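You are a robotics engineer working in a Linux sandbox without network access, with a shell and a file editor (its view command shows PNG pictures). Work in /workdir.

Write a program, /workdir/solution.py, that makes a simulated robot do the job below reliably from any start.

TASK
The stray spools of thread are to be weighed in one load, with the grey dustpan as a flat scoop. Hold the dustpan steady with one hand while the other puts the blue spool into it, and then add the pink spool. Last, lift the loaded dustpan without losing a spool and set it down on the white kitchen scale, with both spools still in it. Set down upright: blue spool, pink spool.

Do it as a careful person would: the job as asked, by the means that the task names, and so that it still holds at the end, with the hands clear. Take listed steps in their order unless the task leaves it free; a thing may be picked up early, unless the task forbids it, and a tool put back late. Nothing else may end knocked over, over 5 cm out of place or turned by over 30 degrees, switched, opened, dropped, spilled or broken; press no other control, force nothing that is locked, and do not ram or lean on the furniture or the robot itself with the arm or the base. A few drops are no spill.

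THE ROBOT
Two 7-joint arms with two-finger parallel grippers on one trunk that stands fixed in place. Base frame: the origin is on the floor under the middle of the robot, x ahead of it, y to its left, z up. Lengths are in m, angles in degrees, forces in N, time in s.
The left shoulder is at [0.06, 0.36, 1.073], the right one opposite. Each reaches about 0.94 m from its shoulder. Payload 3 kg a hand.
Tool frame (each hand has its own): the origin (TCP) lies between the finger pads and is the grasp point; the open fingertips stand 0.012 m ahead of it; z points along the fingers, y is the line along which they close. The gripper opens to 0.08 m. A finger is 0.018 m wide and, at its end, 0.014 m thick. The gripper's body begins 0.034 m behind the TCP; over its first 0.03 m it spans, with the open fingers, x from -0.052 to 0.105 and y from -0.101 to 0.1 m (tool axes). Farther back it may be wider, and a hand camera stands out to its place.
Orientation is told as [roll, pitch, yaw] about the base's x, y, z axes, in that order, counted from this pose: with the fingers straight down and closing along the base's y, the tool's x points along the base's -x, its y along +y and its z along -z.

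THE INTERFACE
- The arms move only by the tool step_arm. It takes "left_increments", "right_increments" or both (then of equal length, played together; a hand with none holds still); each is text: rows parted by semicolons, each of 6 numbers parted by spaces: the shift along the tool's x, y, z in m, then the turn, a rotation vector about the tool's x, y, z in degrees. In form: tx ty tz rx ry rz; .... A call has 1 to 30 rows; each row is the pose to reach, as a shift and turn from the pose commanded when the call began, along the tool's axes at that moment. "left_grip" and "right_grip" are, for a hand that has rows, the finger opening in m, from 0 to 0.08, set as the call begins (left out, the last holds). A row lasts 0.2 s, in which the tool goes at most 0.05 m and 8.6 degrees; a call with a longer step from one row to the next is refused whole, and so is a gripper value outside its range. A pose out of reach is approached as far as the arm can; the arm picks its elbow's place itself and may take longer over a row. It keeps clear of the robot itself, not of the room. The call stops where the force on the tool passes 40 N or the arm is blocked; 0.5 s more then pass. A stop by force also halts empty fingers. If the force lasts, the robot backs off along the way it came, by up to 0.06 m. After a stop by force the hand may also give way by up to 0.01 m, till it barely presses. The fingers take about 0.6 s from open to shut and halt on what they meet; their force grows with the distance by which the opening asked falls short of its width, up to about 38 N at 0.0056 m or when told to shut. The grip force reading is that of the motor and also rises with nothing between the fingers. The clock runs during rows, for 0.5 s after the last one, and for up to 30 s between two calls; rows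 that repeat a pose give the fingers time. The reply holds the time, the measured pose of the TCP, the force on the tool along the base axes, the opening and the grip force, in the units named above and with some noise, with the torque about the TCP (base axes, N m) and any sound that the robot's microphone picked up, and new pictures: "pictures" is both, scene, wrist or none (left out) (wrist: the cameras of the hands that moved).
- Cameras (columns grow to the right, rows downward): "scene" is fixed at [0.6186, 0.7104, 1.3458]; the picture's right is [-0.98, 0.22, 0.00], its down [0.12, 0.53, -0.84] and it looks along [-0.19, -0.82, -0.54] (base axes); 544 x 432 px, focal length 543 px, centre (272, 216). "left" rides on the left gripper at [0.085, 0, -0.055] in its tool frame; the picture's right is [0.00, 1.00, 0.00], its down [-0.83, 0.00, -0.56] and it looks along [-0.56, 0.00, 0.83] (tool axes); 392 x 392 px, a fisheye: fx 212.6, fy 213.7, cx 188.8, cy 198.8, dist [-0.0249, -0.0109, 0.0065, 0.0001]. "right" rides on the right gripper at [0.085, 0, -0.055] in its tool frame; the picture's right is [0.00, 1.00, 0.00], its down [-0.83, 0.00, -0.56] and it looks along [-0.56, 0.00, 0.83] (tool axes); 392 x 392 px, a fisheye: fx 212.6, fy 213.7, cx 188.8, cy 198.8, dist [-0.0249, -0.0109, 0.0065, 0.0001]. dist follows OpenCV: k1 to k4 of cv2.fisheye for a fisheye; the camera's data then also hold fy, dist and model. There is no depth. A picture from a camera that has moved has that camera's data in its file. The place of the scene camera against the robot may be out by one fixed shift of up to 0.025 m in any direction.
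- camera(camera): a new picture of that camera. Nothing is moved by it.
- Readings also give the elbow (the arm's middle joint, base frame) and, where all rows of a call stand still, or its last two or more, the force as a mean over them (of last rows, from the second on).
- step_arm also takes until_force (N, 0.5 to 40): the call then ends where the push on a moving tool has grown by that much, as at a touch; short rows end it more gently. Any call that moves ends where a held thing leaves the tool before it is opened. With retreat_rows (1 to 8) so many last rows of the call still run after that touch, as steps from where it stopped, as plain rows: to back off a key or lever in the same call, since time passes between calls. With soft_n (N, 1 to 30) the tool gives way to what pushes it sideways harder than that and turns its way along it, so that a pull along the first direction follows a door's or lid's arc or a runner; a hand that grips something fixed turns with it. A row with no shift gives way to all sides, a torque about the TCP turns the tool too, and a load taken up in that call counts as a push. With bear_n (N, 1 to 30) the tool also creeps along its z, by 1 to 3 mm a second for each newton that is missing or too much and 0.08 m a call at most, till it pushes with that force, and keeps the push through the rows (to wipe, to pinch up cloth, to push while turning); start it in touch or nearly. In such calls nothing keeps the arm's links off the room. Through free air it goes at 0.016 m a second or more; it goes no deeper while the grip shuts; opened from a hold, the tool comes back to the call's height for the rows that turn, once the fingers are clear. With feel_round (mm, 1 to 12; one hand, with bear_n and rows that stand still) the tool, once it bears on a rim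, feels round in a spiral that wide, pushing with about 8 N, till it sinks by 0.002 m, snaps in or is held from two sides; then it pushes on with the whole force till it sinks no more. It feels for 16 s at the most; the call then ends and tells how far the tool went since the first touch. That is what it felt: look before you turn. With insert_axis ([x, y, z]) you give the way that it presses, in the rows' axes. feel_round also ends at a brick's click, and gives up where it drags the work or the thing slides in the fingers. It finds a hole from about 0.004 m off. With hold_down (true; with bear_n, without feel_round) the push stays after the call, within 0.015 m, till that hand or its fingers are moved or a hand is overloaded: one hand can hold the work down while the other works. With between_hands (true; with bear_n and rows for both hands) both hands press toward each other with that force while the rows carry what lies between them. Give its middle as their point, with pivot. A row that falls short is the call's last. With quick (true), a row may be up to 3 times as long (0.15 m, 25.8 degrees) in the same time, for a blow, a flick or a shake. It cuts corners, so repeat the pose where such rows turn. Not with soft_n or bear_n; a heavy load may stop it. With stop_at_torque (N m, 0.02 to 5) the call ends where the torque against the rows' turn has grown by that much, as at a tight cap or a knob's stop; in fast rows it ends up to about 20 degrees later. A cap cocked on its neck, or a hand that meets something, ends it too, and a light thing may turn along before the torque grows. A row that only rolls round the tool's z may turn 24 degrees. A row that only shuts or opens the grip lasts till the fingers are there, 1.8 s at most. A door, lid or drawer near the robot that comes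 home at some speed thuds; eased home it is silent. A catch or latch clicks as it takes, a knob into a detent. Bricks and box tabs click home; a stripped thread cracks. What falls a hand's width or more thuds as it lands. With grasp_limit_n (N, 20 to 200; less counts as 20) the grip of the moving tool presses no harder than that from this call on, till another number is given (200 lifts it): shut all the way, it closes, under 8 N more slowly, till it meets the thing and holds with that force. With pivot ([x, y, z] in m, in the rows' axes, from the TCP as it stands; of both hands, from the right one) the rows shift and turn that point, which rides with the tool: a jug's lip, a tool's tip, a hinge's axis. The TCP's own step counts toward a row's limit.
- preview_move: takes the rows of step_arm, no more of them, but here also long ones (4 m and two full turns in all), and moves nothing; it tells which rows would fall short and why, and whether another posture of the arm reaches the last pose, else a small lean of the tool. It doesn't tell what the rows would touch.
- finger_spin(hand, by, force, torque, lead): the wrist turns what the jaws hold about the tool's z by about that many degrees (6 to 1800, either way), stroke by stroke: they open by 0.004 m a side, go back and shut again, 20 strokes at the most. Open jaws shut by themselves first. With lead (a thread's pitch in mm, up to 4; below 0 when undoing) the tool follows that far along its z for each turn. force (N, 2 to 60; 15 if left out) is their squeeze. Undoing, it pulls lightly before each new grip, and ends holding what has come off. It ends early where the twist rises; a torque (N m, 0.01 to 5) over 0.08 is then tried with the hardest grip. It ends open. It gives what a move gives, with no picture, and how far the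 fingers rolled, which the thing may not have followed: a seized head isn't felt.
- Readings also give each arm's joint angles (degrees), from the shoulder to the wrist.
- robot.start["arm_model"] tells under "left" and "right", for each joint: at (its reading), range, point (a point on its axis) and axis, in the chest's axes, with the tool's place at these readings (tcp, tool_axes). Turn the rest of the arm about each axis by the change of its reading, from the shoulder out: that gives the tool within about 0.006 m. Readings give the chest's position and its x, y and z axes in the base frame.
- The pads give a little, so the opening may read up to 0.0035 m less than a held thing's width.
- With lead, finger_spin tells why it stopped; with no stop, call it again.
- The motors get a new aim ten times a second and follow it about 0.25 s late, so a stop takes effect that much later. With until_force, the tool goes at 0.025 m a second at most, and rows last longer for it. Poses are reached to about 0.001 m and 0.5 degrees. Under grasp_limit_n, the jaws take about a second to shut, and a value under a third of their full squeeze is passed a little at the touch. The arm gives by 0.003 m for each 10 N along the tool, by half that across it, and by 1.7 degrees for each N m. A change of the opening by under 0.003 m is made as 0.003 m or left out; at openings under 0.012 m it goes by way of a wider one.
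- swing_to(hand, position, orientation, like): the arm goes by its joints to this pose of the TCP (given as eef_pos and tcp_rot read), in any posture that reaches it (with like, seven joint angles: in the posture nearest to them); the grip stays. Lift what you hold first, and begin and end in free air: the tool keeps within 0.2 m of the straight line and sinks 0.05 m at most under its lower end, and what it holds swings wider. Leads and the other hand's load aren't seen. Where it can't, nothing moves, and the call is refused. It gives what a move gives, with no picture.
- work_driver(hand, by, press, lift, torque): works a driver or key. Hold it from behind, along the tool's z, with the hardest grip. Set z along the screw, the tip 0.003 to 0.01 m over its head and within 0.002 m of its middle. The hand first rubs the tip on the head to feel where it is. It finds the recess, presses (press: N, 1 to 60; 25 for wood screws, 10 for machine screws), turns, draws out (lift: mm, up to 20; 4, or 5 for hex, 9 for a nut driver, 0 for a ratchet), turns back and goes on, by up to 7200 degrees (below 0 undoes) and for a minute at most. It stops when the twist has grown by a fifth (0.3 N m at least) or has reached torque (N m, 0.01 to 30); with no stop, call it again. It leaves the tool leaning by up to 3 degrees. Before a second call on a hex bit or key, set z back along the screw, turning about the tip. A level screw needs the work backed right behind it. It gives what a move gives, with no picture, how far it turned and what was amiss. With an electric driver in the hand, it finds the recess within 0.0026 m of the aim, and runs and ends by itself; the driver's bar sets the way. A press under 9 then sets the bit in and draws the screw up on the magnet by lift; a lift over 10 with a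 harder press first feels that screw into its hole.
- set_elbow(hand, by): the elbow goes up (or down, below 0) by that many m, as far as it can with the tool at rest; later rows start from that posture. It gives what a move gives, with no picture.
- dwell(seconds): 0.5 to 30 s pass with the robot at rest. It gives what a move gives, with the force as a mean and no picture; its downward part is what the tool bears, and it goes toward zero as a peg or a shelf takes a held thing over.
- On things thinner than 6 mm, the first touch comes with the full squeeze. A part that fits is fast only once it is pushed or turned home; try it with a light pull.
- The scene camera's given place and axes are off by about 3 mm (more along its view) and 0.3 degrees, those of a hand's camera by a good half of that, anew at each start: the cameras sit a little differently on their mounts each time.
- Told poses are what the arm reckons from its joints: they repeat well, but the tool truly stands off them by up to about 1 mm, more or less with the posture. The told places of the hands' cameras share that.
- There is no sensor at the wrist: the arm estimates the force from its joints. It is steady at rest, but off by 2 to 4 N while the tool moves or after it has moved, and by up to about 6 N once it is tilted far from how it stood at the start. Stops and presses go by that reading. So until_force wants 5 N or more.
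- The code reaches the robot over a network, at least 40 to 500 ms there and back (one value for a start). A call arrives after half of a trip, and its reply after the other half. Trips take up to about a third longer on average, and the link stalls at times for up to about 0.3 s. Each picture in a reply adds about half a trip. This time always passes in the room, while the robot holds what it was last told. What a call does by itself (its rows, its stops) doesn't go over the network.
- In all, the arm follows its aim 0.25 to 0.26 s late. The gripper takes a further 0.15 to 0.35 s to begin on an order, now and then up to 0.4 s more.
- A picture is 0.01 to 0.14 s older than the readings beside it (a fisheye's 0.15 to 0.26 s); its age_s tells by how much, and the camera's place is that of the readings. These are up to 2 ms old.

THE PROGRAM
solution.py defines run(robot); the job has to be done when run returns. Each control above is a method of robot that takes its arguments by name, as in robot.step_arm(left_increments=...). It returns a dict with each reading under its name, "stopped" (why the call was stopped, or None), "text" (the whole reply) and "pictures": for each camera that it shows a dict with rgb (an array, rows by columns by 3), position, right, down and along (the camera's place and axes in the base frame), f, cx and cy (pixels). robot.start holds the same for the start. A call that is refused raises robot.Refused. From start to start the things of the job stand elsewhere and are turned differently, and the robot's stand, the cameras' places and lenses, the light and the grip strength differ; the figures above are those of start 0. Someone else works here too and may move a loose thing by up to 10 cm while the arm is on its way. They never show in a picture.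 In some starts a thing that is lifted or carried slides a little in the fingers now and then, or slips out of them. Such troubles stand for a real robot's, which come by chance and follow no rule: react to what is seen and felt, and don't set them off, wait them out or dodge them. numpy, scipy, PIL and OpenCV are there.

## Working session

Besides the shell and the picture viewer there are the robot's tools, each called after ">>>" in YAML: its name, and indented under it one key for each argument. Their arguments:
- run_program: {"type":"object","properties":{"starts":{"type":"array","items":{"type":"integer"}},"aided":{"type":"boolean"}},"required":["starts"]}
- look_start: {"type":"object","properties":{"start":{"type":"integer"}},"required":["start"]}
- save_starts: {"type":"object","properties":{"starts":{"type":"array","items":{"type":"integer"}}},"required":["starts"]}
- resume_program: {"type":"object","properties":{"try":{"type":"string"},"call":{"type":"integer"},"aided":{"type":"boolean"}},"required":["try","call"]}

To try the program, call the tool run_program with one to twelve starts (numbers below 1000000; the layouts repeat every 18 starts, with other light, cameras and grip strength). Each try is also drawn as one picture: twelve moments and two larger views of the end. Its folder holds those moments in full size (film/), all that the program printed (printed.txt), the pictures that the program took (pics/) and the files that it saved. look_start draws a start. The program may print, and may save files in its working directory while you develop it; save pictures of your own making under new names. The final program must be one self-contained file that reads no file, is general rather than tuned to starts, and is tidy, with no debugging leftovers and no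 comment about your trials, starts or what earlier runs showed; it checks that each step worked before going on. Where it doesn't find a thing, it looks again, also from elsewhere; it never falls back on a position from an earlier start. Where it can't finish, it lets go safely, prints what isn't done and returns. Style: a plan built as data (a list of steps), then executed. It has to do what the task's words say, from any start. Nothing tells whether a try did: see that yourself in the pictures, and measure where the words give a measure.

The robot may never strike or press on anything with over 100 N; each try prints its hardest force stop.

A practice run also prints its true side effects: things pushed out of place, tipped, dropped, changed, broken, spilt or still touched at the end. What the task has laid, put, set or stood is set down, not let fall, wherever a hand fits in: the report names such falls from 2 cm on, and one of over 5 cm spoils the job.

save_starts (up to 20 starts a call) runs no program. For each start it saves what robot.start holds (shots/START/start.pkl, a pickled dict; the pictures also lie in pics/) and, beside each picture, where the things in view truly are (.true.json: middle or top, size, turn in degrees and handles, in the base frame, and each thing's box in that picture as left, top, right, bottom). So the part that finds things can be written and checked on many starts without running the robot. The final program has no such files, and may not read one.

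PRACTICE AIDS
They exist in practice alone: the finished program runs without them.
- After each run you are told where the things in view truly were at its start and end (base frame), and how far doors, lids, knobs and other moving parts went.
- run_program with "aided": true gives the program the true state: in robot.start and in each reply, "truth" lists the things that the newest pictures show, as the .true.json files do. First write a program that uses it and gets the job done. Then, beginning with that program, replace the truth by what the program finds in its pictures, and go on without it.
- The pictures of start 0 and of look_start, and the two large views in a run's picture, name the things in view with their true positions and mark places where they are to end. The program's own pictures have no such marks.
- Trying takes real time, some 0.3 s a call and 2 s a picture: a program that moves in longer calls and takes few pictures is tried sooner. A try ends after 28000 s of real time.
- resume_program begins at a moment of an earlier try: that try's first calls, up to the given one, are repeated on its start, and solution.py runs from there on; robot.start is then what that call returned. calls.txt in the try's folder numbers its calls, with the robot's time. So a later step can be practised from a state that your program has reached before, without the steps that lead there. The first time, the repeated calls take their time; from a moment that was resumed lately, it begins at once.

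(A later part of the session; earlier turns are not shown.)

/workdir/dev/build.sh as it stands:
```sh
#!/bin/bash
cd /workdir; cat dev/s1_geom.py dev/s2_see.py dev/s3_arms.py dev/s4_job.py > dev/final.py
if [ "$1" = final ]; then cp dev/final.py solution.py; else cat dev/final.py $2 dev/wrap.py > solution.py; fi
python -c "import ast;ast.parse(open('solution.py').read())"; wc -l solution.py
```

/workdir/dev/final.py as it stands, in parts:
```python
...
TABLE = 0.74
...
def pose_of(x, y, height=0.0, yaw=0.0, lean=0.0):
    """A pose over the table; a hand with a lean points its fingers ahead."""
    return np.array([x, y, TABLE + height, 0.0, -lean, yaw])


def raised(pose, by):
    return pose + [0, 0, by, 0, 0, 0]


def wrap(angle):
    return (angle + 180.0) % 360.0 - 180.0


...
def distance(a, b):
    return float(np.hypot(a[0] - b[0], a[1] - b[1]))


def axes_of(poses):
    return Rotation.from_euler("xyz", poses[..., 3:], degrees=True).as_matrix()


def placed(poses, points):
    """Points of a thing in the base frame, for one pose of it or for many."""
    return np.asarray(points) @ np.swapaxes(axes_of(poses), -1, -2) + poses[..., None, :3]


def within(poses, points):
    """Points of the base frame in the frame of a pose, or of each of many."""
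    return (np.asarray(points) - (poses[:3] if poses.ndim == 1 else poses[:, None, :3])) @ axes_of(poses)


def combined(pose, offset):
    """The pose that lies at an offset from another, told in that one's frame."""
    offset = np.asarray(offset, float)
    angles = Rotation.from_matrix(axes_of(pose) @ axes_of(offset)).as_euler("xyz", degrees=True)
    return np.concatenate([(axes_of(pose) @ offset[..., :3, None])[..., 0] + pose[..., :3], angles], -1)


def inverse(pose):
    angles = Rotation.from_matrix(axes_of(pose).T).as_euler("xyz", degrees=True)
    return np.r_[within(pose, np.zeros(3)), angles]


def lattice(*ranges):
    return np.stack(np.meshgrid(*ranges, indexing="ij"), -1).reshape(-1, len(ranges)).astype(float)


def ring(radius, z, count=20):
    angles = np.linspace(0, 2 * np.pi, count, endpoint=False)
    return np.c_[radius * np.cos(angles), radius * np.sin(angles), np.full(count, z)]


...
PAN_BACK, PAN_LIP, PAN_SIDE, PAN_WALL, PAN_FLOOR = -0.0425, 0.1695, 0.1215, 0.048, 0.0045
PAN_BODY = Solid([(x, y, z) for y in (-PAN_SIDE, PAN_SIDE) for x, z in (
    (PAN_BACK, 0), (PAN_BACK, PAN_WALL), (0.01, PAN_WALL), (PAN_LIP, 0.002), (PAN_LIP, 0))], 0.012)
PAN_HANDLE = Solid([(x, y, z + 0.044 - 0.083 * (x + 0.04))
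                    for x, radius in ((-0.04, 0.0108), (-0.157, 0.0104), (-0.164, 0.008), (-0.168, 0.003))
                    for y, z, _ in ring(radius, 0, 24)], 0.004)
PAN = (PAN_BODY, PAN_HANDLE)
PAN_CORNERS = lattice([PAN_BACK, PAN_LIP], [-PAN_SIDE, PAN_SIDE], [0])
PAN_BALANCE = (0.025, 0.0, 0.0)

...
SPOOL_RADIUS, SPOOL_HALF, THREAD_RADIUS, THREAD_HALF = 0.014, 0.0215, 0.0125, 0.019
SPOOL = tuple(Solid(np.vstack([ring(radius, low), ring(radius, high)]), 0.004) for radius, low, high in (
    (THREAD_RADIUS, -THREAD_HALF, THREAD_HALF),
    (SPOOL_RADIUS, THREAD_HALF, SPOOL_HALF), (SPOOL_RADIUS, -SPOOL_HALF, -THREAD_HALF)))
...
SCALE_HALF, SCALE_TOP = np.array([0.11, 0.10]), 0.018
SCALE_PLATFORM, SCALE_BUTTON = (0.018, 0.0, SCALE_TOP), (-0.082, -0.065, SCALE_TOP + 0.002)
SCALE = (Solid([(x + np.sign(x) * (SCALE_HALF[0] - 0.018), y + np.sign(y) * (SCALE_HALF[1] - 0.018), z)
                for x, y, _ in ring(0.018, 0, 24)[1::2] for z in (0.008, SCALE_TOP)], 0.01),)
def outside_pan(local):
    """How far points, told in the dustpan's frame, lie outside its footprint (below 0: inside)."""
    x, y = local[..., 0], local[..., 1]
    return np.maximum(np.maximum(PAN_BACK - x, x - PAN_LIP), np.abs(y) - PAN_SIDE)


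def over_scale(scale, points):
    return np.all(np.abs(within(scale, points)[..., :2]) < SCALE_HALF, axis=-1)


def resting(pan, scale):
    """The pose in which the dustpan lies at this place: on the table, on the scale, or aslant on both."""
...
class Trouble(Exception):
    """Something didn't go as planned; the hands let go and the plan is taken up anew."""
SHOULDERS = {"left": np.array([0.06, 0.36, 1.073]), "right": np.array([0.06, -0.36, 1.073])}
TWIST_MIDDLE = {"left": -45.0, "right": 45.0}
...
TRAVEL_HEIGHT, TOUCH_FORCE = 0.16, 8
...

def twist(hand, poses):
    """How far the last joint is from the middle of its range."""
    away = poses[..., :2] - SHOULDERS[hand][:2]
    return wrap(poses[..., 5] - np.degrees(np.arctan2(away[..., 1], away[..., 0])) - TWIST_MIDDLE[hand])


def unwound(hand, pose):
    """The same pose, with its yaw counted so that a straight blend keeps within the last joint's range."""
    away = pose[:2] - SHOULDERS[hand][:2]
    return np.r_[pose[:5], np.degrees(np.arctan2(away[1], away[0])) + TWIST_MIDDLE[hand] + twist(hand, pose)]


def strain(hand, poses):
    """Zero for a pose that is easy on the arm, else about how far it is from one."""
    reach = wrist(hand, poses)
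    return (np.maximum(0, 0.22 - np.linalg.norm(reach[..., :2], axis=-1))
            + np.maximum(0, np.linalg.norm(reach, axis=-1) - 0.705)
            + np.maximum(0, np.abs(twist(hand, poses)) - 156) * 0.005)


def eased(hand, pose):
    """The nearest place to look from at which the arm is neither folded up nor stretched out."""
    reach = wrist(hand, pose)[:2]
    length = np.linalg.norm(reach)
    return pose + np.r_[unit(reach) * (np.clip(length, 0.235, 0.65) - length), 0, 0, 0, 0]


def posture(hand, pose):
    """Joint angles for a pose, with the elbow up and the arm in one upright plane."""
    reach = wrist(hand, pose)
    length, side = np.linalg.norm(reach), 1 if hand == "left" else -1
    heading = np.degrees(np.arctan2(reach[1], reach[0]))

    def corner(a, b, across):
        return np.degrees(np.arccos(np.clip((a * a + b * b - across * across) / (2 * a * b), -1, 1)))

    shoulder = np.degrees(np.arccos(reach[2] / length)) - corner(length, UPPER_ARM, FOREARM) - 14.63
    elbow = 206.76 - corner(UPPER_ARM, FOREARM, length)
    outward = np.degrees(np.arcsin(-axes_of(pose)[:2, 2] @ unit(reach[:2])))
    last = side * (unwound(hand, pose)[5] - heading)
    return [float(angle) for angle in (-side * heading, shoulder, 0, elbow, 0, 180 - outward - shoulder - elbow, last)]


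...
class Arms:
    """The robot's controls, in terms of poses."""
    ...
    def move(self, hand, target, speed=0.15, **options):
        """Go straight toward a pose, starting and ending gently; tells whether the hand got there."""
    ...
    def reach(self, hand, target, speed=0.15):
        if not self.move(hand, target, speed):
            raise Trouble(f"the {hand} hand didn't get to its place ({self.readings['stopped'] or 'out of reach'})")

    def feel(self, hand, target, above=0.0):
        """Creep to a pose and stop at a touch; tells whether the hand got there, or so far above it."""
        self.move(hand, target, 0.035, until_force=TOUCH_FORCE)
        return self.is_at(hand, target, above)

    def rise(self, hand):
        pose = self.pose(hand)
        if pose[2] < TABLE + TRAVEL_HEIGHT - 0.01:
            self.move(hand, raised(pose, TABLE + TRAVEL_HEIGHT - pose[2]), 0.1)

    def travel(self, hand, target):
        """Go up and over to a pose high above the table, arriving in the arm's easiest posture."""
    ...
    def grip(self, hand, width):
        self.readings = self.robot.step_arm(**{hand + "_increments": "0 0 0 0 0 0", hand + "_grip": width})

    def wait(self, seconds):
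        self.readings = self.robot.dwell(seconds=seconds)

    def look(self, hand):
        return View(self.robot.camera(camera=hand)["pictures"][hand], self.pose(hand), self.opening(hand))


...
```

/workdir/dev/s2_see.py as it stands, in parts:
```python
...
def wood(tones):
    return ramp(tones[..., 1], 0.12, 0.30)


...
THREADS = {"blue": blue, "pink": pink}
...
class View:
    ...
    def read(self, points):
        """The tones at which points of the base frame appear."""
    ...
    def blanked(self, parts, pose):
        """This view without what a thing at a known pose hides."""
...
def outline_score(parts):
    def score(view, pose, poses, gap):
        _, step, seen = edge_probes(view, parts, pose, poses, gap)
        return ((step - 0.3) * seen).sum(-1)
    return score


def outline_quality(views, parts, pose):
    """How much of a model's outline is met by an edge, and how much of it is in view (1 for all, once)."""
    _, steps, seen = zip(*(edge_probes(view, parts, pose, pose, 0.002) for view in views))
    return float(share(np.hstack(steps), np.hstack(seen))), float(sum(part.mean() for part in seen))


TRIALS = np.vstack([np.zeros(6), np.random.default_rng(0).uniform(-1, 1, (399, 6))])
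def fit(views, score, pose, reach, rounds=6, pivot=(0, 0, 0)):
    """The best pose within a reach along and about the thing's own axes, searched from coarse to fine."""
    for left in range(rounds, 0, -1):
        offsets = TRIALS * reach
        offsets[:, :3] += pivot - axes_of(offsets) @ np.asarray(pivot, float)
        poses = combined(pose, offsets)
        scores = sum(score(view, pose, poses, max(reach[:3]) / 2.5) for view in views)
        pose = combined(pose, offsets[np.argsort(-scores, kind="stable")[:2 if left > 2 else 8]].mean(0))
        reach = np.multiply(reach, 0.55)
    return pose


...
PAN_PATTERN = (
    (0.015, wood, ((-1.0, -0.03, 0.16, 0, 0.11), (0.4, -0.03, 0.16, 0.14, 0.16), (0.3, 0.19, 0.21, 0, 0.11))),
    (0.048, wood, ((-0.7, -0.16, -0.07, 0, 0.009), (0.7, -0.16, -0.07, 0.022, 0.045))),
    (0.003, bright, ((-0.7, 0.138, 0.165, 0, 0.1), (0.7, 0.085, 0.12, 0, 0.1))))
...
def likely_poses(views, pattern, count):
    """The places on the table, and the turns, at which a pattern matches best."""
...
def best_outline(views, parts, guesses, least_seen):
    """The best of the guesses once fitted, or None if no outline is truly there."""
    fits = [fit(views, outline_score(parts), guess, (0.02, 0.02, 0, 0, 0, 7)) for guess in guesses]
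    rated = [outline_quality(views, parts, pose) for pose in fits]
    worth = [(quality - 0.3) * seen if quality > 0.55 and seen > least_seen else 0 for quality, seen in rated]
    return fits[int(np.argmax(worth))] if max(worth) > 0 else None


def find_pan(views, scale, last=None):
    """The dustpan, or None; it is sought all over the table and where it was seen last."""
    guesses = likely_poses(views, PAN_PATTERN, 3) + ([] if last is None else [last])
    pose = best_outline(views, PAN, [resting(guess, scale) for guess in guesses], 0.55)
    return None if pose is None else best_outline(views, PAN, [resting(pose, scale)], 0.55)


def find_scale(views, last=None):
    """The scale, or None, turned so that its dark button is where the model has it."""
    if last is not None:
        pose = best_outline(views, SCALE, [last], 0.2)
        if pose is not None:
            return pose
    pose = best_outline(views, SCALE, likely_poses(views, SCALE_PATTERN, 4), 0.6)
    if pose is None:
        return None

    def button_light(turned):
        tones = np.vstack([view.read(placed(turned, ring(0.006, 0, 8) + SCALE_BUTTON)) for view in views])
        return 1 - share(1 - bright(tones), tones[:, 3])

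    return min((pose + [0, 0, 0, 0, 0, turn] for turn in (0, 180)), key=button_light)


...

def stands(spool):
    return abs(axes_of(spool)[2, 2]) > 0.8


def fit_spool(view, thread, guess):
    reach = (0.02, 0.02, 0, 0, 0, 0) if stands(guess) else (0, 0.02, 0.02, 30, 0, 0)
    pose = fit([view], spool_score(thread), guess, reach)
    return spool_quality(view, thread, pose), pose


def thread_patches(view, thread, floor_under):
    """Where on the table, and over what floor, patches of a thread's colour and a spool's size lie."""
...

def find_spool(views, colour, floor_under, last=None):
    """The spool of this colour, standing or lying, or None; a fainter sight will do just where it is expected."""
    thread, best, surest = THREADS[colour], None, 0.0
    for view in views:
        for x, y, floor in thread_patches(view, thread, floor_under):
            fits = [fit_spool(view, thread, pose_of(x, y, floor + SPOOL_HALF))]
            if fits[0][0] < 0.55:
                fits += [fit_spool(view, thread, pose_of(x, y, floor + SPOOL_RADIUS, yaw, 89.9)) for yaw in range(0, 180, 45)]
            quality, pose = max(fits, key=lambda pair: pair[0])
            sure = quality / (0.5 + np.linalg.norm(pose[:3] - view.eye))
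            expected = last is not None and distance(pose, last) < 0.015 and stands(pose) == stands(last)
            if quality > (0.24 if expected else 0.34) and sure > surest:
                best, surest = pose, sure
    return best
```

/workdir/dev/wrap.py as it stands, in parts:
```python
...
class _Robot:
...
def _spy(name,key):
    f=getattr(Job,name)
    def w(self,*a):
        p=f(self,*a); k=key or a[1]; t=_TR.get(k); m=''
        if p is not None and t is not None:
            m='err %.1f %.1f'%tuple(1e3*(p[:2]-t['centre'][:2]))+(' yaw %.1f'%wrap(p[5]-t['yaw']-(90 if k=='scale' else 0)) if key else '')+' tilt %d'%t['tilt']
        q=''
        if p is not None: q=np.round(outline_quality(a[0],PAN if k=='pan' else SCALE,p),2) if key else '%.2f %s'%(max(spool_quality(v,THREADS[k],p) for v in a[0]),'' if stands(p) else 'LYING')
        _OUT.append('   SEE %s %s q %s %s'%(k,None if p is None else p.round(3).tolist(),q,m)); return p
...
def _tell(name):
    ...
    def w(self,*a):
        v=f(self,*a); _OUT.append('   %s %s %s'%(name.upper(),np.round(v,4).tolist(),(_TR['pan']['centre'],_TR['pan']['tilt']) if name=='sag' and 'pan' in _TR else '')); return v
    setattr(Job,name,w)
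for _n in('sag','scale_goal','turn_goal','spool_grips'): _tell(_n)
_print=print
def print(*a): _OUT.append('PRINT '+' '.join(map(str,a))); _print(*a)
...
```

View /workdir/tmp/a.png

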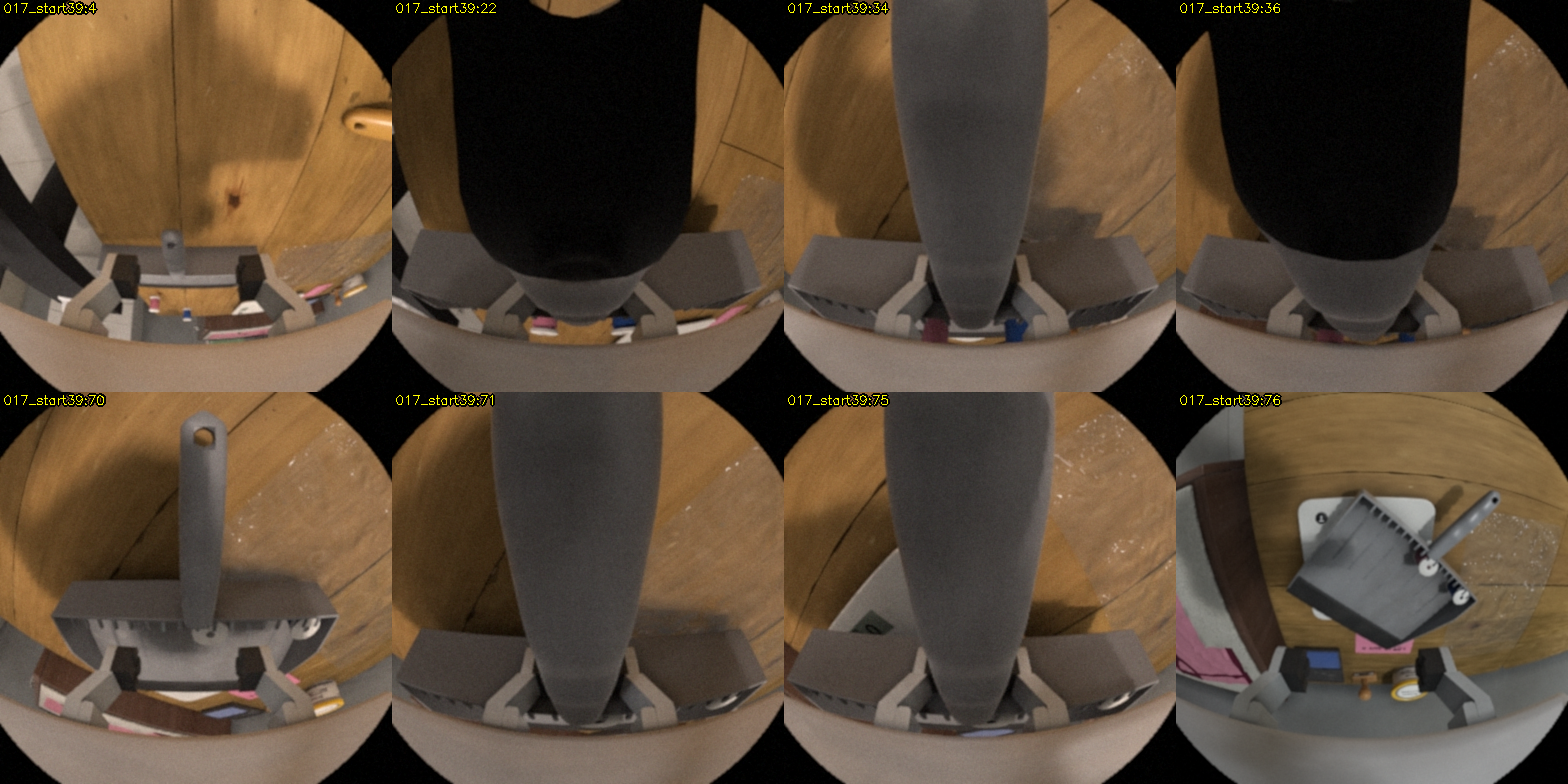

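```bash
cd /workdir && cp dev/final.py dev/final_v1.py && python - <<'EOF'
p='dev/s1_geom.py'; s=open(p).read()
s=s.replace('''def inverse(pose):''','''def about(offsets, pivot):
    """The same offsets with their turns taken about a pivot."""
    offsets = np.array(offsets, float)
    offsets[:, :3] += pivot - axes_of(offsets) @ np.asarray(pivot, float)
    return offsets


def inverse(pose):''')
s=s.replace('''PAN_BALANCE = ''','''PAN_RIM = np.vstack([[(x, y, z) for x, y, z in PAN_BODY.points if z > 0.003 and (x < -0.04 or abs(y) > 0.12)],
                     PAN_HANDLE.points[::4]])
PAN_BALANCE = ''')
s=s.replace('''def over_scale(scale, points):
    return np.all(np.abs(within(scale, points)[..., :2]) < SCALE_HALF, axis=-1)
''','''def over_scale(scale, points, margin=0.0):
    return np.all(np.abs(within(scale, points)[..., :2]) < SCALE_HALF - margin, axis=-1)


def lies_level(pan, scale):
    """Whether the dustpan, set down here, would be either clear of the scale or safely on it."""
    clear = outside_pan(within(pan, placed(scale, SCALE[0].points))).min() > 0.01
    return clear or over_scale(scale, placed(pan, PAN_BALANCE)[0], 0.035)


def stands(spool):
    return abs(axes_of(spool)[2, 2]) > 0.8


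def heading(vectors):
    return np.degrees(np.arctan2(vectors[..., 1], vectors[..., 0]))
''')
open(p,'w').write(s)

p='dev/s2_see.py'; s=open(p).read()
s=s.replace('''        offsets = TRIALS * reach
        offsets[:, :3] += pivot - axes_of(offsets) @ np.asarray(pivot, float)
''','''        offsets = about(TRIALS * reach, pivot)
''')
s=s.replace('''def stands(spool):
    return abs(axes_of(spool)[2, 2]) > 0.8


''','')
old=s[s.index("def find_pan("):s.index("def find_scale(")]
s=s.replace(old,'''def find_pan(views, scale, last, anywhere):
    """The dustpan, or None; it is sought all over the table, or only as far as it can have been pushed."""
    guesses = likely_poses(views, PAN_PATTERN, 3) + ([] if last is None else [last])
    if not anywhere:
        guesses = [guess for guess in guesses if distance(guess, last) < 0.15 and abs(wrap(guess[5] - last[5])) < 35]
    pose = best_outline(views, PAN, [resting(guess, scale) for guess in guesses], 0.55)
    return None if pose is None else best_outline(views, PAN, [resting(pose, scale)], 0.55)


''')
old=s[s.index("def find_spool("):]
s=s.replace(old,'''def find_spool(views, colour, floor_under, is_expected):
    """The spool of this colour, standing or lying, or None; a fainter sight will do where it is expected."""
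    thread, best, surest = THREADS[colour], None, 0.0
    for view in views:
        for x, y, floor in thread_patches(view, thread, floor_under):
            fits = [fit_spool(view, thread, pose_of(x, y, floor + SPOOL_HALF))]
            if fits[0][0] < 0.55:
                fits += [fit_spool(view, thread, pose_of(x, y, floor + SPOOL_RADIUS, yaw, 89.9))
                         for yaw in range(0, 180, 45)]
            quality, pose = max(fits, key=lambda pair: pair[0])
            sure = quality / (0.5 + np.linalg.norm(pose[:3] - view.eye))
            if quality > (0.22 if is_expected(pose) else 0.34) and sure > surest:
                best, surest = pose, sure
    return best
''')
open(p,'w').write(s)

p='dev/s3_arms.py'; s=open(p).read()
s=s.replace('''def twist(hand, poses):
    """How far the last joint is from the middle of its range."""
    away = poses[..., :2] - SHOULDERS[hand][:2]
    return wrap(poses[..., 5] - np.degrees(np.arctan2(away[..., 1], away[..., 0])) - TWIST_MIDDLE[hand])
''','''def bearing(hand, places):
    return heading(places[..., :2] - SHOULDERS[hand][:2])


def twist(hand, poses):
    """How far the last joint is from the middle of its range."""
    return wrap(poses[..., 5] - bearing(hand, poses) - TWIST_MIDDLE[hand])
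''')
s=s.replace('''    away = pose[:2] - SHOULDERS[hand][:2]
    return np.r_[pose[:5], np.degrees(np.arctan2(away[1], away[0])) + TWIST_MIDDLE[hand] + twist(hand, pose)]''','''    return np.r_[pose[:5], bearing(hand, pose) + TWIST_MIDDLE[hand] + twist(hand, pose)]''')
s=s.replace('''    heading = np.degrees(np.arctan2(reach[1], reach[0]))
''','')
s=s.replace('''    last = side * (unwound(hand, pose)[5] - heading)
    return [float(angle) for angle in (-side * heading, shoulder, 0, elbow, 0, 180 - outward - shoulder - elbow, last)]''','''    first, last = -side * heading(reach), side * (unwound(hand, pose)[5] - heading(reach))
    return [float(angle) for angle in (first, shoulder, 0, elbow, 0, 180 - outward - shoulder - elbow, last)]''')
s=s.replace('''            raise Trouble(f"the {hand} hand didn't get to its place ({self.readings['stopped'] or 'out of reach'})")''',
'''            reason = (self.readings["stopped"] or "out of reach").split(";")[0]
            raise Trouble(f"the {hand} hand didn't get to its place ({reason})")''')
open(p,'w').write(s)
EOF
cat > dev/s4_job.py <<'EOF'


# ---------------------------------------------------------------- grips and room for them

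HOLDER, LOADER = "left", "right"
PAN_OPENING, WIDE, NARROW = 0.05, 0.056, 0.042
# The steadying grip is far back on the handle, which leaves room for the other hand. The lifting
# grip is deep and has the fingers against the back wall, which keeps the dustpan from drooping.
STEADY_GRIP = np.array([-0.14, 0, 0.05, 0, 0, 0])
LIFT_GRIP = np.array([-0.0545, 0, 0.033, 0, -3, 0])
HANDLE_ROOT = (-0.052, 0.0, 0.045)
PAN_CLEARANCE, MOST_SAG, CARRY_STRIDE = 0.025, 0.016, 0.035
SPOOL_GRIP_HEIGHT, LYING_GRIP_HEIGHT = 0.024, 0.017
SPOTS = ((0.065, 0.04), (0.065, -0.04), (0.065, 0.06), (0.065, -0.06), (0.065, 0.015), (0.065, -0.015))
# A lying spool is taken at one lean and set down at the other, which leaves it all but upright.
TAKE_LEAN, STAND_LEAN = 25, -52
STANDING_PLACES = lattice(np.arange(0.32, 0.53, 0.04), np.arange(-0.25, 0.06, 0.05))

LOOKOUTS = (("left", pose_of(0.42, 0.25, 0.34)), ("right", pose_of(0.42, -0.18, 0.34)),
            ("right", pose_of(0.48, -0.22, 0.22, 170)), ("right", pose_of(0.40, -0.36, 0.22, 70)),
            ("left", pose_of(0.42, 0.30, 0.22, -90)), ("right", pose_of(0.55, 0.0, 0.22, 180)),
            ("right", pose_of(0.58, -0.22, 0.26)), ("left", pose_of(0.58, 0.15, 0.26, -20)),
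            ("left", pose_of(0.50, 0.45, 0.26)), ("right", pose_of(0.40, 0.10, 0.20, 90)))
PARKED = {"left": pose_of(0.42, 0.48, 0.30), "right": pose_of(0.40, -0.40, 0.28, 35)}

SpoolMove = namedtuple("SpoolMove", "cost take opening put")


def clearance(poses, points, opening, hanging=0.012):
    """For each pose of a hand, the least distance to the points from it and from what hangs so far under its TCP."""
    # Fingers, links, body and camera, as boxes (x from, x to, half width, lowest z) that go on upward.
    boxes = ((-0.014, 0.014, opening / 2 + 0.016, -hanging), (-0.014, 0.014, opening / 2 + 0.035, 0.008),
             (-0.05, 0.052, 0.1, 0.034), (-0.105, -0.05, 0.04, 0.036))
    x, y, z = np.moveaxis(within(poses, points), -1, 0)
    gaps = [np.linalg.norm(np.maximum(0, [np.maximum(x_from - x, x - x_to), np.abs(y) - half, low - z]), axis=0)
            for x_from, x_to, half, low in boxes]
    return np.min(gaps, axis=(0, -1))


def lack(values, wanted):
    return np.maximum(0, wanted - values)


def steady_pose(pan):
    """The holding hand on the handle, leaning away from the other hand as far as is easy on its arm."""
    poses = [combined(pan, STEADY_GRIP - [0, 0, 0, 0, lean, 0]) for lean in (15, 8, 0)]
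    return min(poses, key=lambda pose: strain(HOLDER, pose))


def lift_pose(pan, back=0.0):
    return combined(pan, LIFT_GRIP - [back, 0, 0, 0, 0, 0])


def pan_lookout(pan):
    """Where the loading hand looks into the dustpan from over the lip."""
    return eased(LOADER, combined(resting(pan, None), [0.135, 0, 0.18, 0, 0, 180]))


def spool_lookout(take):
    """Where the loading hand sees a spool aslant before it takes it in this pose."""
    return eased(LOADER, combined(pose_of(take[0], take[1], TRAVEL_HEIGHT, take[5]), [-0.06, 0, 0, 0, take[4] / 2, 0]))


def awkwardness(pan):
    """Zero if one hand can hold the dustpan where it lies while the other comes in over its lip."""
    loading = combined(pan, [SPOTS[0][0], 0, 0.03, 0, 0, 180])
    return (strain(HOLDER, steady_pose(pan)) + strain(HOLDER, lift_pose(pan)) + strain(LOADER, loading)
            + max(0.0, abs(wrap(pan[5] + 90)) - 45) * 0.005)


def blend(hand, start, end, count):
    """Poses of the dustpan on its way, turning in the direction that the holding hand can follow."""
    turn = unwound(hand, lift_pose(end))[5] - unwound(hand, lift_pose(start))[5]
    return np.linspace(start, np.r_[end[:5], start[5] + turn], count)


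# ---------------------------------------------------------------- the job

class Job:
    """What is known of the things, and the acts that the plan is made of."""

    def __init__(self, robot):
        self.arms = Arms(robot)
        self.pan = self.pan_as_found = self.pan_in_hand = self.scale = None
        self.spools = dict.fromkeys(THREADS)
        self.overview = []
        self.held = dict.fromkeys(SHOULDERS)
        self.set_down = set()

    # What holds, as last seen

    def upright(self, colour):
        return stands(self.spools[colour])

    def in_pan(self, colour):
        local = within(self.pan, self.spools[colour][:3])
        return colour in self.set_down and self.upright(colour) and outside_pan(local) < -0.005 and local[0] < 0.125

    def loaded(self):
        return all(self.in_pan(colour) for colour in THREADS)

    def ready_to_load(self):
        return self.loaded() or awkwardness(self.pan) < 0.045

    def steadied(self):
        return self.loaded() or self.holds(HOLDER)

    def weighed(self):
        off = within(self.scale, placed(self.pan, PAN_BALANCE)[0]) - SCALE_PLATFORM
        button = outside_pan(within(self.pan, placed(self.scale, SCALE_BUTTON)[0]))
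        return "dustpan" in self.set_down and np.all(np.abs(off[:2]) < (0.05, 0.06)) and button > 0.01 and self.loaded()

    def holds(self, hand):
        return self.held[hand] is not None and self.arms.opening(hand) > 0.01

    # Looking

    def floor_under(self, point):
        if self.pan is not None and outside_pan(within(self.pan, point)) < 0:
            return placed(self.pan, [*within(self.pan, point)[:2], PAN_FLOOR])[0, 2] - TABLE
        return SCALE_TOP if self.scale is not None and over_scale(self.scale, point) else 0.0

    def see_pan(self, views, anywhere=False):
        pose = find_pan(views, self.scale, self.pan, anywhere)
        if pose is not None:
            self.pan = pose
        return pose

    def see_scale(self, views):
        pose = find_scale([view if self.pan is None else view.blanked(PAN, self.pan) for view in views], self.scale)
        if pose is not None:
            self.scale = pose
        return pose

    def see_spool(self, views, colour, anywhere_in_pan=False):
        last = self.spools[colour]

        def is_expected(pose):
            return (last is not None and distance(pose, last) < 0.015 and stands(pose) == stands(last)
                    or anywhere_in_pan and self.pan is not None and outside_pan(within(self.pan, pose[:3])) < 0)

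        pose = find_spool(views, colour, self.floor_under, is_expected)
        if pose is not None:
            self.spools[colour] = pose
        return pose

    def look_from(self, hand, lookout):
        """Take a picture from a place, after getting the other hand out of the way if it is free."""
        for other in SHOULDERS:
            if other != hand and not self.holds(other) and distance(self.arms.pose(other), lookout) < 0.3:
                self.arms.travel(other, PARKED[other])
        self.arms.travel(hand, lookout)
        return [self.arms.look(hand)]

    def lookouts(self):
        yield from LOOKOUTS[:2]
        if self.set_down:
            yield LOADER, pan_lookout(self.pan)
        yield from LOOKOUTS[2:]

    def survey(self):
        """Look over the table, from more places while anything is missing."""
        self.overview = []
        for hand, lookout in self.lookouts():
            self.overview += self.look_from(hand, lookout)
            if len(self.overview) < 2:
                continue
            found = {"dustpan": self.see_pan(self.overview, anywhere=True)}
            self.see_scale(self.overview)
            found["scale"] = self.scale
            for colour in THREADS:
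                found[colour + " spool"] = self.see_spool(self.overview, colour, len(self.overview) > 4)
            missing = [name for name, pose in found.items() if pose is None]
            if not missing:
                self.pan_as_found = self.pan if self.pan_as_found is None else self.pan_as_found
                return
        raise Trouble("not found: " + ", ".join(missing))

    def check_pan(self, lookout):
        """See the dustpan, and each spool that has been put into it, from a place."""
        views = self.look_from(LOADER, lookout)
        if self.see_pan(views) is None:
            raise Trouble("the dustpan isn't seen where it should be")
        for colour in THREADS:
            if colour in self.set_down and self.see_spool(views, colour) is None:
                raise Trouble(f"the {colour} spool isn't seen in the dustpan")

    def approach(self, hand, poses_for, see):
        """Bring the hand close over a thing until two looks in a row show it at rest under the hand."""
        for _ in range(4):
            see(self.look_from(hand, poses_for()[0]))
            lookout, close, expected = poses_for()
            if abs(unwound(hand, close)[5] - self.arms.pose(hand)[5]) > 30:
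                self.arms.travel(hand, lookout)
            self.arms.reach(hand, close)
            first = see([self.arms.look(hand)])
            self.arms.wait(0.5)
            second = see([self.arms.look(hand)])
            if first is not None and second is not None:
                if distance(first, second) < 0.004 and distance(expected, second) < 0.01:
                    return
        raise Trouble(f"the {hand} hand lost sight of what it was going for")

    def bare_table(self, poses, points):
        """For each pose, the share of these points of it that have been seen to lie over bare table."""
        below = placed(poses, points) * [1, 1, 0] + [0, 0, TABLE]
        tones = np.array([view.read(below) for view in self.overview])
        return (wood(tones) * tones[..., 3]).max(0).mean(-1)

    # Gripping and letting go

    def close_on(self, hand, name):
        self.held[hand] = name
        self.set_down.discard(name)
        self.arms.grip(hand, 0.0)
        self.check_hold(hand)

    def check_hold(self, hand):
        if not self.holds(hand):
            raise Trouble(f"the {hand} hand is empty but should hold the " + (
                "dustpan" if self.held[hand] == "dustpan" else f"{self.held[hand]} spool"))

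    def release(self, hand, opening):
        self.arms.grip(hand, opening)
        self.held[hand] = None

    def let_go(self):
        """Set down whatever is held, open the hands and take them away."""
        for hand in (LOADER, HOLDER):
            pose = self.arms.pose(hand)
            if self.holds(hand):
                if self.held[hand] != "dustpan":
                    self.arms.feel(hand, raised(pose, TABLE + LYING_GRIP_HEIGHT - pose[2]))
                elif self.pan_in_hand is not None:
                    self.arms.feel(hand, lift_pose(resting(self.pan, self.scale)))
                self.release(hand, self.arms.opening(hand) + 0.026)
            self.arms.rise(hand)
            self.release(hand, WIDE)
            self.arms.travel(hand, PARKED[hand])
        self.pan_in_hand = None

    # The dustpan

    def straddle_handle(self, hand, grip_pose):
        """Bring the open fingers down on both sides of the handle."""
        def poses_for():
            lookout = eased(hand, combined(resting(self.pan, None), [-0.05, 0, 0.23, 0, 0, 0]))
            return lookout, raised(grip_pose(self.pan), 0.07), self.pan

        self.arms.grip(hand, PAN_OPENING)
        self.approach(hand, poses_for, self.see_pan)
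        if not self.arms.feel(hand, grip_pose(self.pan)):
            raise Trouble(f"the {hand} hand met something on its way down to the handle")

    def hold_pan(self):
        self.straddle_handle(HOLDER, steady_pose)
        self.close_on(HOLDER, "dustpan")
        self.check_pan(pan_lookout(self.pan))

    def grip_to_lift(self, hand):
        """With the fingers about the handle: slide them up to the back wall, shut them and note how the dustpan sits."""
        self.release(hand, PAN_OPENING)
        self.pan_in_hand = None
        if not all(self.arms.feel(hand, lift_pose(self.pan, back)) for back in (0.013, -0.004)):
            raise Trouble(f"the {hand} hand met something along the handle")
        self.close_on(hand, "dustpan")
        hand_pose, views = self.arms.pose(hand), [self.arms.look(hand)]
        self.carried_to(combined(hand_pose, inverse(LIFT_GRIP)))
        seen = fit(views, outline_score(PAN), self.pan, (0.006, 0.006, 0.005, 3, 3, 3), 8, HANDLE_ROOT)
        if outline_quality(views, PAN, seen)[0] < 0.7:
            raise Trouble("the dustpan doesn't sit in the hand as it should")
        self.pan_in_hand = combined(inverse(hand_pose), seen)

    def sag(self, hand):
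        """How far the dustpan's lowest corner has sunk in the hand since it was gripped."""
        gripped, views = combined(self.arms.pose(hand), self.pan_in_hand), [self.arms.look(hand)]
        slides = [(0, 0, -down, 0, droop, 0) for down, droop in ((0, 0), (0, 5), (0, 10), (0.009, 2), (0.018, 2))]
        fits = [fit(views, outline_score(PAN), guess, (0.001, 0.001, 0.005, 1.5, 2.5, 0.5), pivot=HANDLE_ROOT)
                for guess in combined(gripped, about(slides, HANDLE_ROOT))]
        seen = max(fits, key=lambda pose: outline_score(PAN)(views[0], pose, pose, 0.001))
        if outline_quality(views, PAN, seen)[0] < 0.5:
            return np.inf
        return (placed(gripped, PAN_CORNERS) - placed(seen, PAN_CORNERS))[:, 2].max()

    def carried_to(self, pose):
        """Note that the dustpan, with what stands in it, has been moved."""
        for colour in filter(self.in_pan, THREADS):
            self.spools[colour] = combined(pose, combined(inverse(self.pan), self.spools[colour]))
        self.pan = pose

    def carry(self, hand, pose, speed):
        arrived = self.arms.move(hand, lift_pose(pose), speed)
        self.carried_to(combined(self.arms.pose(hand), inverse(LIFT_GRIP)))
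        self.check_hold(hand)
        return arrived

    def fly_pan(self, hand, goal):
        """Lift the dustpan and carry it in short strides, over the goal or, if it slides, over a level place."""
        height = max(goal[2], self.pan[2]) - TABLE + PAN_CLEARANCE
        start, end = (pose_of(pose[0], pose[1], height, pose[5]) for pose in (self.pan, goal))
        corners = placed(blend(hand, start, end, 20), PAN_CORNERS)
        length = np.linalg.norm(np.diff(corners, axis=0), axis=-1).max(1).sum()
        way = blend(hand, start, end, int(np.ceil(length / CARRY_STRIDE)) + 1)
        for stride, pose in enumerate(way):
            free = self.carry(hand, pose, 0.06 if stride else 0.03)
            if free and self.sag(hand) < MOST_SAG:
                continue
            level = [k for k in range(len(way) if free else stride) if lies_level(way[k], self.scale)]
            nearest = min(level, key=lambda k: abs(k - stride), default=stride)
            if nearest != stride:
                for refuge in (self.pan, way[nearest]):
                    self.carry(hand, raised(refuge, 0.012), 0.05)
            if not free:
                raise Trouble(f"the {hand} hand is hindered in carrying the dustpan")
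            return nearest == len(way) - 1
        return True

    def move_pan(self, hand, goal_for):
        """Carry the dustpan to a goal; if it slides in the fingers, set it down and grip it anew."""
        if not self.holds(hand):
            self.straddle_handle(hand, lambda pan: lift_pose(pan, 0.013))
        for _ in range(6):
            self.grip_to_lift(hand)
            arrived = self.fly_pan(hand, goal_for())
            self.carried_to(resting(self.pan, self.scale))
            landed = self.arms.feel(hand, lift_pose(self.pan), above=0.03)
            self.check_hold(hand)
            self.pan_in_hand = None
            if not landed:
                raise Trouble("the dustpan came down on something")
            if arrived:
                self.release(hand, PAN_OPENING)
                self.arms.move(hand, combined(self.arms.pose(hand), [-0.013, 0, 0.001, 0, 0, 0]), 0.04)
                self.arms.travel(hand, PARKED[hand])
                return
            print("The dustpan slid in the fingers; gripping it anew.")
        raise Trouble("the dustpan keeps sliding")

    def turn_goal(self, hand):
        """A place with room for the dustpan, near where it was found, at which it can be loaded."""
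        strays = [spool[:3] for spool in self.spools.values() if outside_pan(within(self.pan, spool[:3])) > 0]
        edges, home = placed(self.scale, SCALE[0].points), self.pan_as_found

        def cost(goal):
            gaps = np.min([outside_pan(within(blend(hand, self.pan, goal, 15), spool))[:, 0] for spool in strays]
                          + [np.ones(15)], axis=0)
            return (distance(goal, home) + 5 * awkwardness(goal) + 10 * strain(hand, lift_pose(goal))
                    + 10 * lack(gaps.min(), 0.035) + 3 * lack(gaps[-1], 0.07)
                    + 10 * lack(outside_pan(within(goal, edges)).min(), 0.02))

        shifts = lattice(np.arange(0, 0.11, 0.025), np.arange(-0.1, 0.11, 0.04), np.arange(-90, -45, 8))
        return min((pose_of(home[0] + dx, home[1] + dy, 0.0, yaw) for dx, dy, yaw in shifts), key=cost)

    def turn_pan(self):
        hand = min((HOLDER, LOADER), key=lambda hand: strain(hand, lift_pose(self.pan)) + 0.02 * (hand == LOADER))
        for other in SHOULDERS:
            if other != hand:
                self.arms.travel(other, PARKED[other])
        self.move_pan(hand, lambda: self.turn_goal(hand))
        self.survey()

    def scale_goal(self):
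        """The dustpan well on the platform, off the button, with little overhang and within the arm's reach."""
        dx, dy, yaw = lattice(np.arange(-0.04, 0.041, 0.005), np.arange(-0.05, 0.051, 0.005), np.arange(-180, 180, 5)).T
        middles = np.c_[placed(self.scale, SCALE_PLATFORM) + np.c_[dx, dy, 0 * dx], 0 * dx, 0 * dx, yaw]
        goals = combined(middles, np.r_[np.negative(PAN_BALANCE), 0, 0, 0])
        button = outside_pan(within(goals, placed(self.scale, SCALE_BUTTON)))[:, 0]
        overhang = (np.abs(within(self.scale, placed(goals, PAN_CORNERS))[..., :2]) - SCALE_HALF).max((1, 2))
        cost = (np.hypot(dx, dy) + 0.0001 * np.abs(wrap(yaw - self.pan[5])) + 5 * lack(button, 0.024)
                + 2 * lack(0.095, overhang) + 10 * strain(HOLDER, lift_pose(goals)))
        return goals[cost.argmin()]

    def weigh(self):
        x, y, _ = placed(self.scale, SCALE_PLATFORM)[0]
        lookout = eased(LOADER, pose_of(x - 0.09, y, 0.26))
        uncovered = outside_pan(within(self.pan, self.scale[:3])) > 0.1
        if self.see_scale(self.look_from(LOADER, lookout)) is None and uncovered:
            self.scale = None
            raise Trouble("the scale isn't where it was")
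        self.arms.travel(LOADER, PARKED[LOADER])
        self.move_pan(HOLDER, self.scale_goal)
        self.set_down.add("dustpan")
        self.check_pan(lookout)
        self.see_scale([self.arms.look(LOADER)])

    # The spools

    def obstacles(self, colour):
        """Points on everything known that the hand must not touch while it handles this spool."""
        others = [placed(pose, SPOOL[0].points[::4]) for other, pose in self.spools.items() if other != colour]
        return np.vstack([placed(self.pan, PAN_RIM), placed(self.scale, SCALE[0].points), *others])

    def easiest(self, colour, poses, opening, cost=0.0):
        """Of some poses for the loading hand, the one with most ease and room, and what it costs."""
        poses = np.array(poses)
        room = clearance(poses, self.obstacles(colour), opening)
        cost = cost + 10 * strain(LOADER, poses) + 10 * lack(room, 0.012)
        return cost.min(), poses[cost.argmin()]

    def loading_move(self, colour):
        """The easiest way, at one lean, to take a standing spool up and to stand it in the dustpan."""
        spool, holder, moves = self.spools[colour], placed(self.arms.pose(HOLDER), [0, 0, 0.12]), []
        rim = [(-0.125, -0.04, 0), (-0.125, 0.04, 0), (0, -0.12, 0), (0, 0.12, 0)]
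        for lean in (0, 10, 20):
            puts = combined(self.pan, [(x, y, PAN_FLOOR + SPOOL_GRIP_HEIGHT, 0, -lean, 180) for x, y in SPOTS])
            apart = np.linalg.norm(placed(puts, [0, 0, 0.12])[:, 0] - holder, axis=1)
            put_cost, put = self.easiest(colour, puts, NARROW, 2 * lack(apart, 0.215) + 0.001 * np.arange(len(puts)))
            takes = lattice(*np.c_[raised(spool, SPOOL_GRIP_HEIGHT - SPOOL_HALF)[:3]], [0], [-lean], range(0, 360, 10))
            costs = 0.0001 * np.abs(twist(LOADER, takes) - twist(LOADER, put)) - 0.03 * self.bare_table(takes, rim)
            for opening, extra in ((WIDE, 0.0), (NARROW, 0.04)):
                take_cost, take = self.easiest(colour, takes, opening, costs)
                moves.append(SpoolMove(put_cost + take_cost + extra + 0.002 * lean, take, opening, put))
        return min(moves, key=lambda move: move.cost)

    def righting_move(self, colour):
        """The easiest way to stand a lying spool on the table or, where there's no room to lean, to lay it there."""
        spool, moves = self.spools[colour], []
        puts = np.array([pose_of(*place, SPOOL_HALF, bearing(LOADER, place), STAND_LEAN) for place in STANDING_PLACES])
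        around = np.vstack([ring(0.06, 0, 8), ring(0.11, 0.06, 8)])
        nearest = np.linalg.norm(self.obstacles(colour)[:, None, :2] - STANDING_PLACES, axis=-1).min(0)
        _, put = self.easiest(colour, puts, NARROW, 0.05 * np.linalg.norm(STANDING_PLACES - spool[:2], axis=1)
                              + lack(nearest, 0.12) - 0.3 * self.bare_table(puts, around))
        for turn, lean, opening, extra in ((0, TAKE_LEAN, NARROW, 0.0), (0, 0, NARROW, 0.07), (90, 0, WIDE, 0.08)):
            yaws = heading(axes_of(spool)[:, 2]) + turn + np.array([0, 180])
            takes = lattice(*np.c_[raised(spool, LYING_GRIP_HEIGHT - SPOOL_RADIUS)[:3]], [0], [-lean], yaws)
            cost, take = self.easiest(colour, takes, opening, 0.0001 * np.abs(twist(LOADER, takes) - twist(LOADER, put)))
            laid = pose_of(put[0], put[1], LYING_GRIP_HEIGHT - 0.001, put[5] + turn)
            moves.append(SpoolMove(cost + extra, take, opening, put if lean else laid))
        return min(moves, key=lambda move: move.cost)

    def take_spool(self, colour, move_for):
        """Grip a spool; tells where it is to be set down."""
        stood, moves = self.upright(colour), []

        def poses_for():
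            if self.upright(colour) != stood:
                raise Trouble(f"the {colour} spool isn't as it seemed from afar")
            moves.append(move_for(colour))
            return spool_lookout(moves[-1].take), raised(moves[-1].take, 0.052), self.spools[colour]

        self.arms.grip(LOADER, WIDE)
        self.approach(LOADER, poses_for, lambda views: self.see_spool(views, colour))
        if self.upright(colour) != stood:
            raise Trouble(f"the {colour} spool isn't as it seemed from afar")
        spool, (_, take, opening, put) = self.spools[colour], moves[-1]
        skew = 0.0 if stood else (heading(axes_of(spool)[:, 2]) - take[5] + 45) % 90 - 45
        if opening != WIDE:
            self.arms.grip(LOADER, opening)
        if not self.arms.feel(LOADER, np.r_[spool[:2], take[2:5], take[5] + skew]):
            raise Trouble(f"the {LOADER} hand met something on its way down to the {colour} spool")
        self.close_on(LOADER, colour)
        return put

    def put_spool(self, colour, put):
        """Carry the held spool as low as there is room, set it down by feel and let go of it."""
        take, points = self.arms.pose(LOADER), self.obstacles(colour)
        way = np.linspace(take, unwound(LOADER, put), 40)
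        lift = next((up for up in (0.03, 0.045) if clearance(raised(way, up), points, 0.02, 0.03).min() > 0.008), 0.065)
        for pose, speed in ((take, 0.06), (put, 0.1)):
            self.arms.reach(LOADER, raised(pose, lift), speed)
            self.check_hold(LOADER)
        landed = self.arms.feel(LOADER, raised(put, -0.001), above=0.008)
        self.check_hold(LOADER)
        if not landed:
            raise Trouble(f"the {colour} spool came down on something")
        self.release(LOADER, self.arms.opening(LOADER) + 0.025)
        self.arms.rise(LOADER)

    def stand_up(self, colour):
        for _ in range(3):
            put = self.take_spool(colour, self.righting_move)
            self.put_spool(colour, put)
            if self.see_spool(self.look_from(LOADER, spool_lookout(put * [1, 1, 1, 0, 0, 1])), colour) is None:
                raise Trouble(f"the {colour} spool isn't seen where it was set down")
            if self.upright(colour):
                return

    def load(self, colour):
        put = self.take_spool(colour, self.loading_move)
        self.check_hold(HOLDER)
        self.put_spool(colour, put)
        self.set_down.add(colour)
        self.spools[colour] = pose_of(put[0], put[1], PAN_FLOOR + SPOOL_HALF)
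        self.check_pan(pan_lookout(self.pan))


# ---------------------------------------------------------------- the plan

Step = namedtuple("Step", "name act is_done args", defaults=[()])

PLAN = (
    Step("stand the blue spool up if it has fallen", Job.stand_up, Job.upright, ("blue",)),
    Step("stand the pink spool up if it has fallen", Job.stand_up, Job.upright, ("pink",)),
    Step("turn the dustpan's mouth toward the loading hand", Job.turn_pan, Job.ready_to_load),
    Step("hold the dustpan steady", Job.hold_pan, Job.steadied),
    Step("stand the blue spool in the dustpan", Job.load, Job.in_pan, ("blue",)),
    Step("stand the pink spool in the dustpan", Job.load, Job.in_pan, ("pink",)),
    Step("set the loaded dustpan on the scale", Job.weigh, Job.weighed),
)
ATTEMPTS = 8


def run(robot):
    job, to_do = Job(robot), PLAN
    for _ in range(ATTEMPTS):
        try:
            job.survey()
            for index, step in enumerate(PLAN):
                to_do = PLAN[index:]
                if not step.is_done(job, *step.args):
                    step.act(job, *step.args)
                    if not step.is_done(job, *step.args):
                        raise Trouble("this didn't work: " + step.name)
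            print("Done: the dustpan is on the scale with both spools upright in it.")
            return
        except (Trouble, robot.Refused) as trouble:
            print(f"Trouble: {trouble}.")
            job.let_go()
    print("Not done: " + "; ".join(step.name for step in to_do) + ".")
EOF
python - <<'EOF'
p='/workdir/dev/wrap.py'; s=open(p).read()
s=s.replace('''    def w(self,*a):
        p=f(self,*a); k=key''','''    def w(self,*a,**kw):
        p=f(self,*a,**kw); k=key''')
s=s.replace("np.round(v,4).tolist(),","np.round(np.hstack(v) if isinstance(v,tuple) else v,3 if isinstance(v,tuple) else 4).tolist(),").replace("'spool_grips')","'loading_move','righting_move')")
open(p,'w').write(s)
EOF
dev/build.sh; sed -n 108,116p runs/017_start46/calls.txt | cut -c1-100
```

```text
1178 solution.py
108 171.6 s step_arm
109 177.1 s step_arm
110 177.6 s step_arm
111 179.9 s step_arm
112 181.2 s step_arm
113 183.8 s swing_to
114 184.8 s step_arm
115 186.2 s step_arm
116 188.8 s step_arm
```

>>> resume_program:
  try: "017_start46"
  call: 118
  aided: true

```text
start 46: the program ran to its end; ended at 459 s after 158 calls; force stops 0; side effects: none; picture: runs/018_start46/film.png
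truly, at the start (base frame, m): dustpan middle [0.351, 0.168, 0.772], turned 102.0 degrees; thread spool middle [0.429, -0.154, 0.761], turned -5.0 degrees; dustpan top [0.343, 0.205, 0.745], turned 102.0 degrees; thread spool middle [0.297, -0.199, 0.761], turned 130.0 degrees; kitchen scale pan top [0.663, -0.22, 0.758], turned -90.0 degrees; kitchen scale tare button middle [0.563, -0.285, 0.759], slid to -0.0 (shut 0.0, open 0.002); kitchen scale middle [0.645, -0.22, 0.749], turned -90.0 degrees; lint roller middle [0.621, 0.473, 0.763], turned -69.0 degrees; flat poly bag middle [0.722, 0.081, 0.742], its own corners [[0.536, 0.204, 0.744], [0.545, -0.055, 0.747], [0.918, -0.043, 0.74], [0.909, 0.217, 0.741]], 100% lying open; lot card middle [0.835, -0.18, 0.741], turned -93.0 degrees
truly, at the end (base frame, m): dustpan middle [0.637, -0.22, 0.79], turned -5.0 degrees; thread spool middle [0.705, -0.183, 0.783], turned -14.0 degrees; dustpan top [0.674, -0.223, 0.763], turned -5.0 degrees; thread spool middle [0.7, -0.263, 0.783], turned 22.0 degrees; kitchen scale pan top [0.663, -0.22, 0.758], turned -90.0 degrees; kitchen scale tare button middle [0.563, -0.285, 0.759], slid to -0.0 (shut 0.0, open 0.002); kitchen scale middle [0.645, -0.22, 0.749], turned -90.0 degrees; lint roller middle [0.621, 0.473, 0.763], turned -69.0 degrees; lot card middle [0.835, -0.18, 0.741], turned -93.0 degrees; sticky roll middle [0.701, 0.503, 0.763], turned to -0.0 degrees (shut 0.0, open 360.0); flat poly bag middle [0.722, 0.081, 0.742], its own corners [[0.536, 0.204, 0.743], [0.545, -0.055, 0.747], [0.918, -0.043, 0.74], [0.909, 0.217, 0.74]], 100% lying open; ink pad middle [0.925, -0.335, 0.748], turned -90.0 degrees
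truly, parts that move: kitchen scale tare button slides from 0 (shut) to 2 (open) mm: -0 at the start, -0 to -0 on the way, -0 at the end; sticky roll turns from 0 (shut) to 360 (open) degrees: -0 at the start, -0 to -0 on the way, -0 at the end
Trouble: the pink spool isn't as it seemed from afar.
Trouble: the pink spool isn't as it seemed from afar.
Trouble: the pink spool isn't as it seemed from afar.
Trouble: the pink spool isn't as it seemed from afar.
Done: the dustpan is on the scale with both spools upright in it.
```

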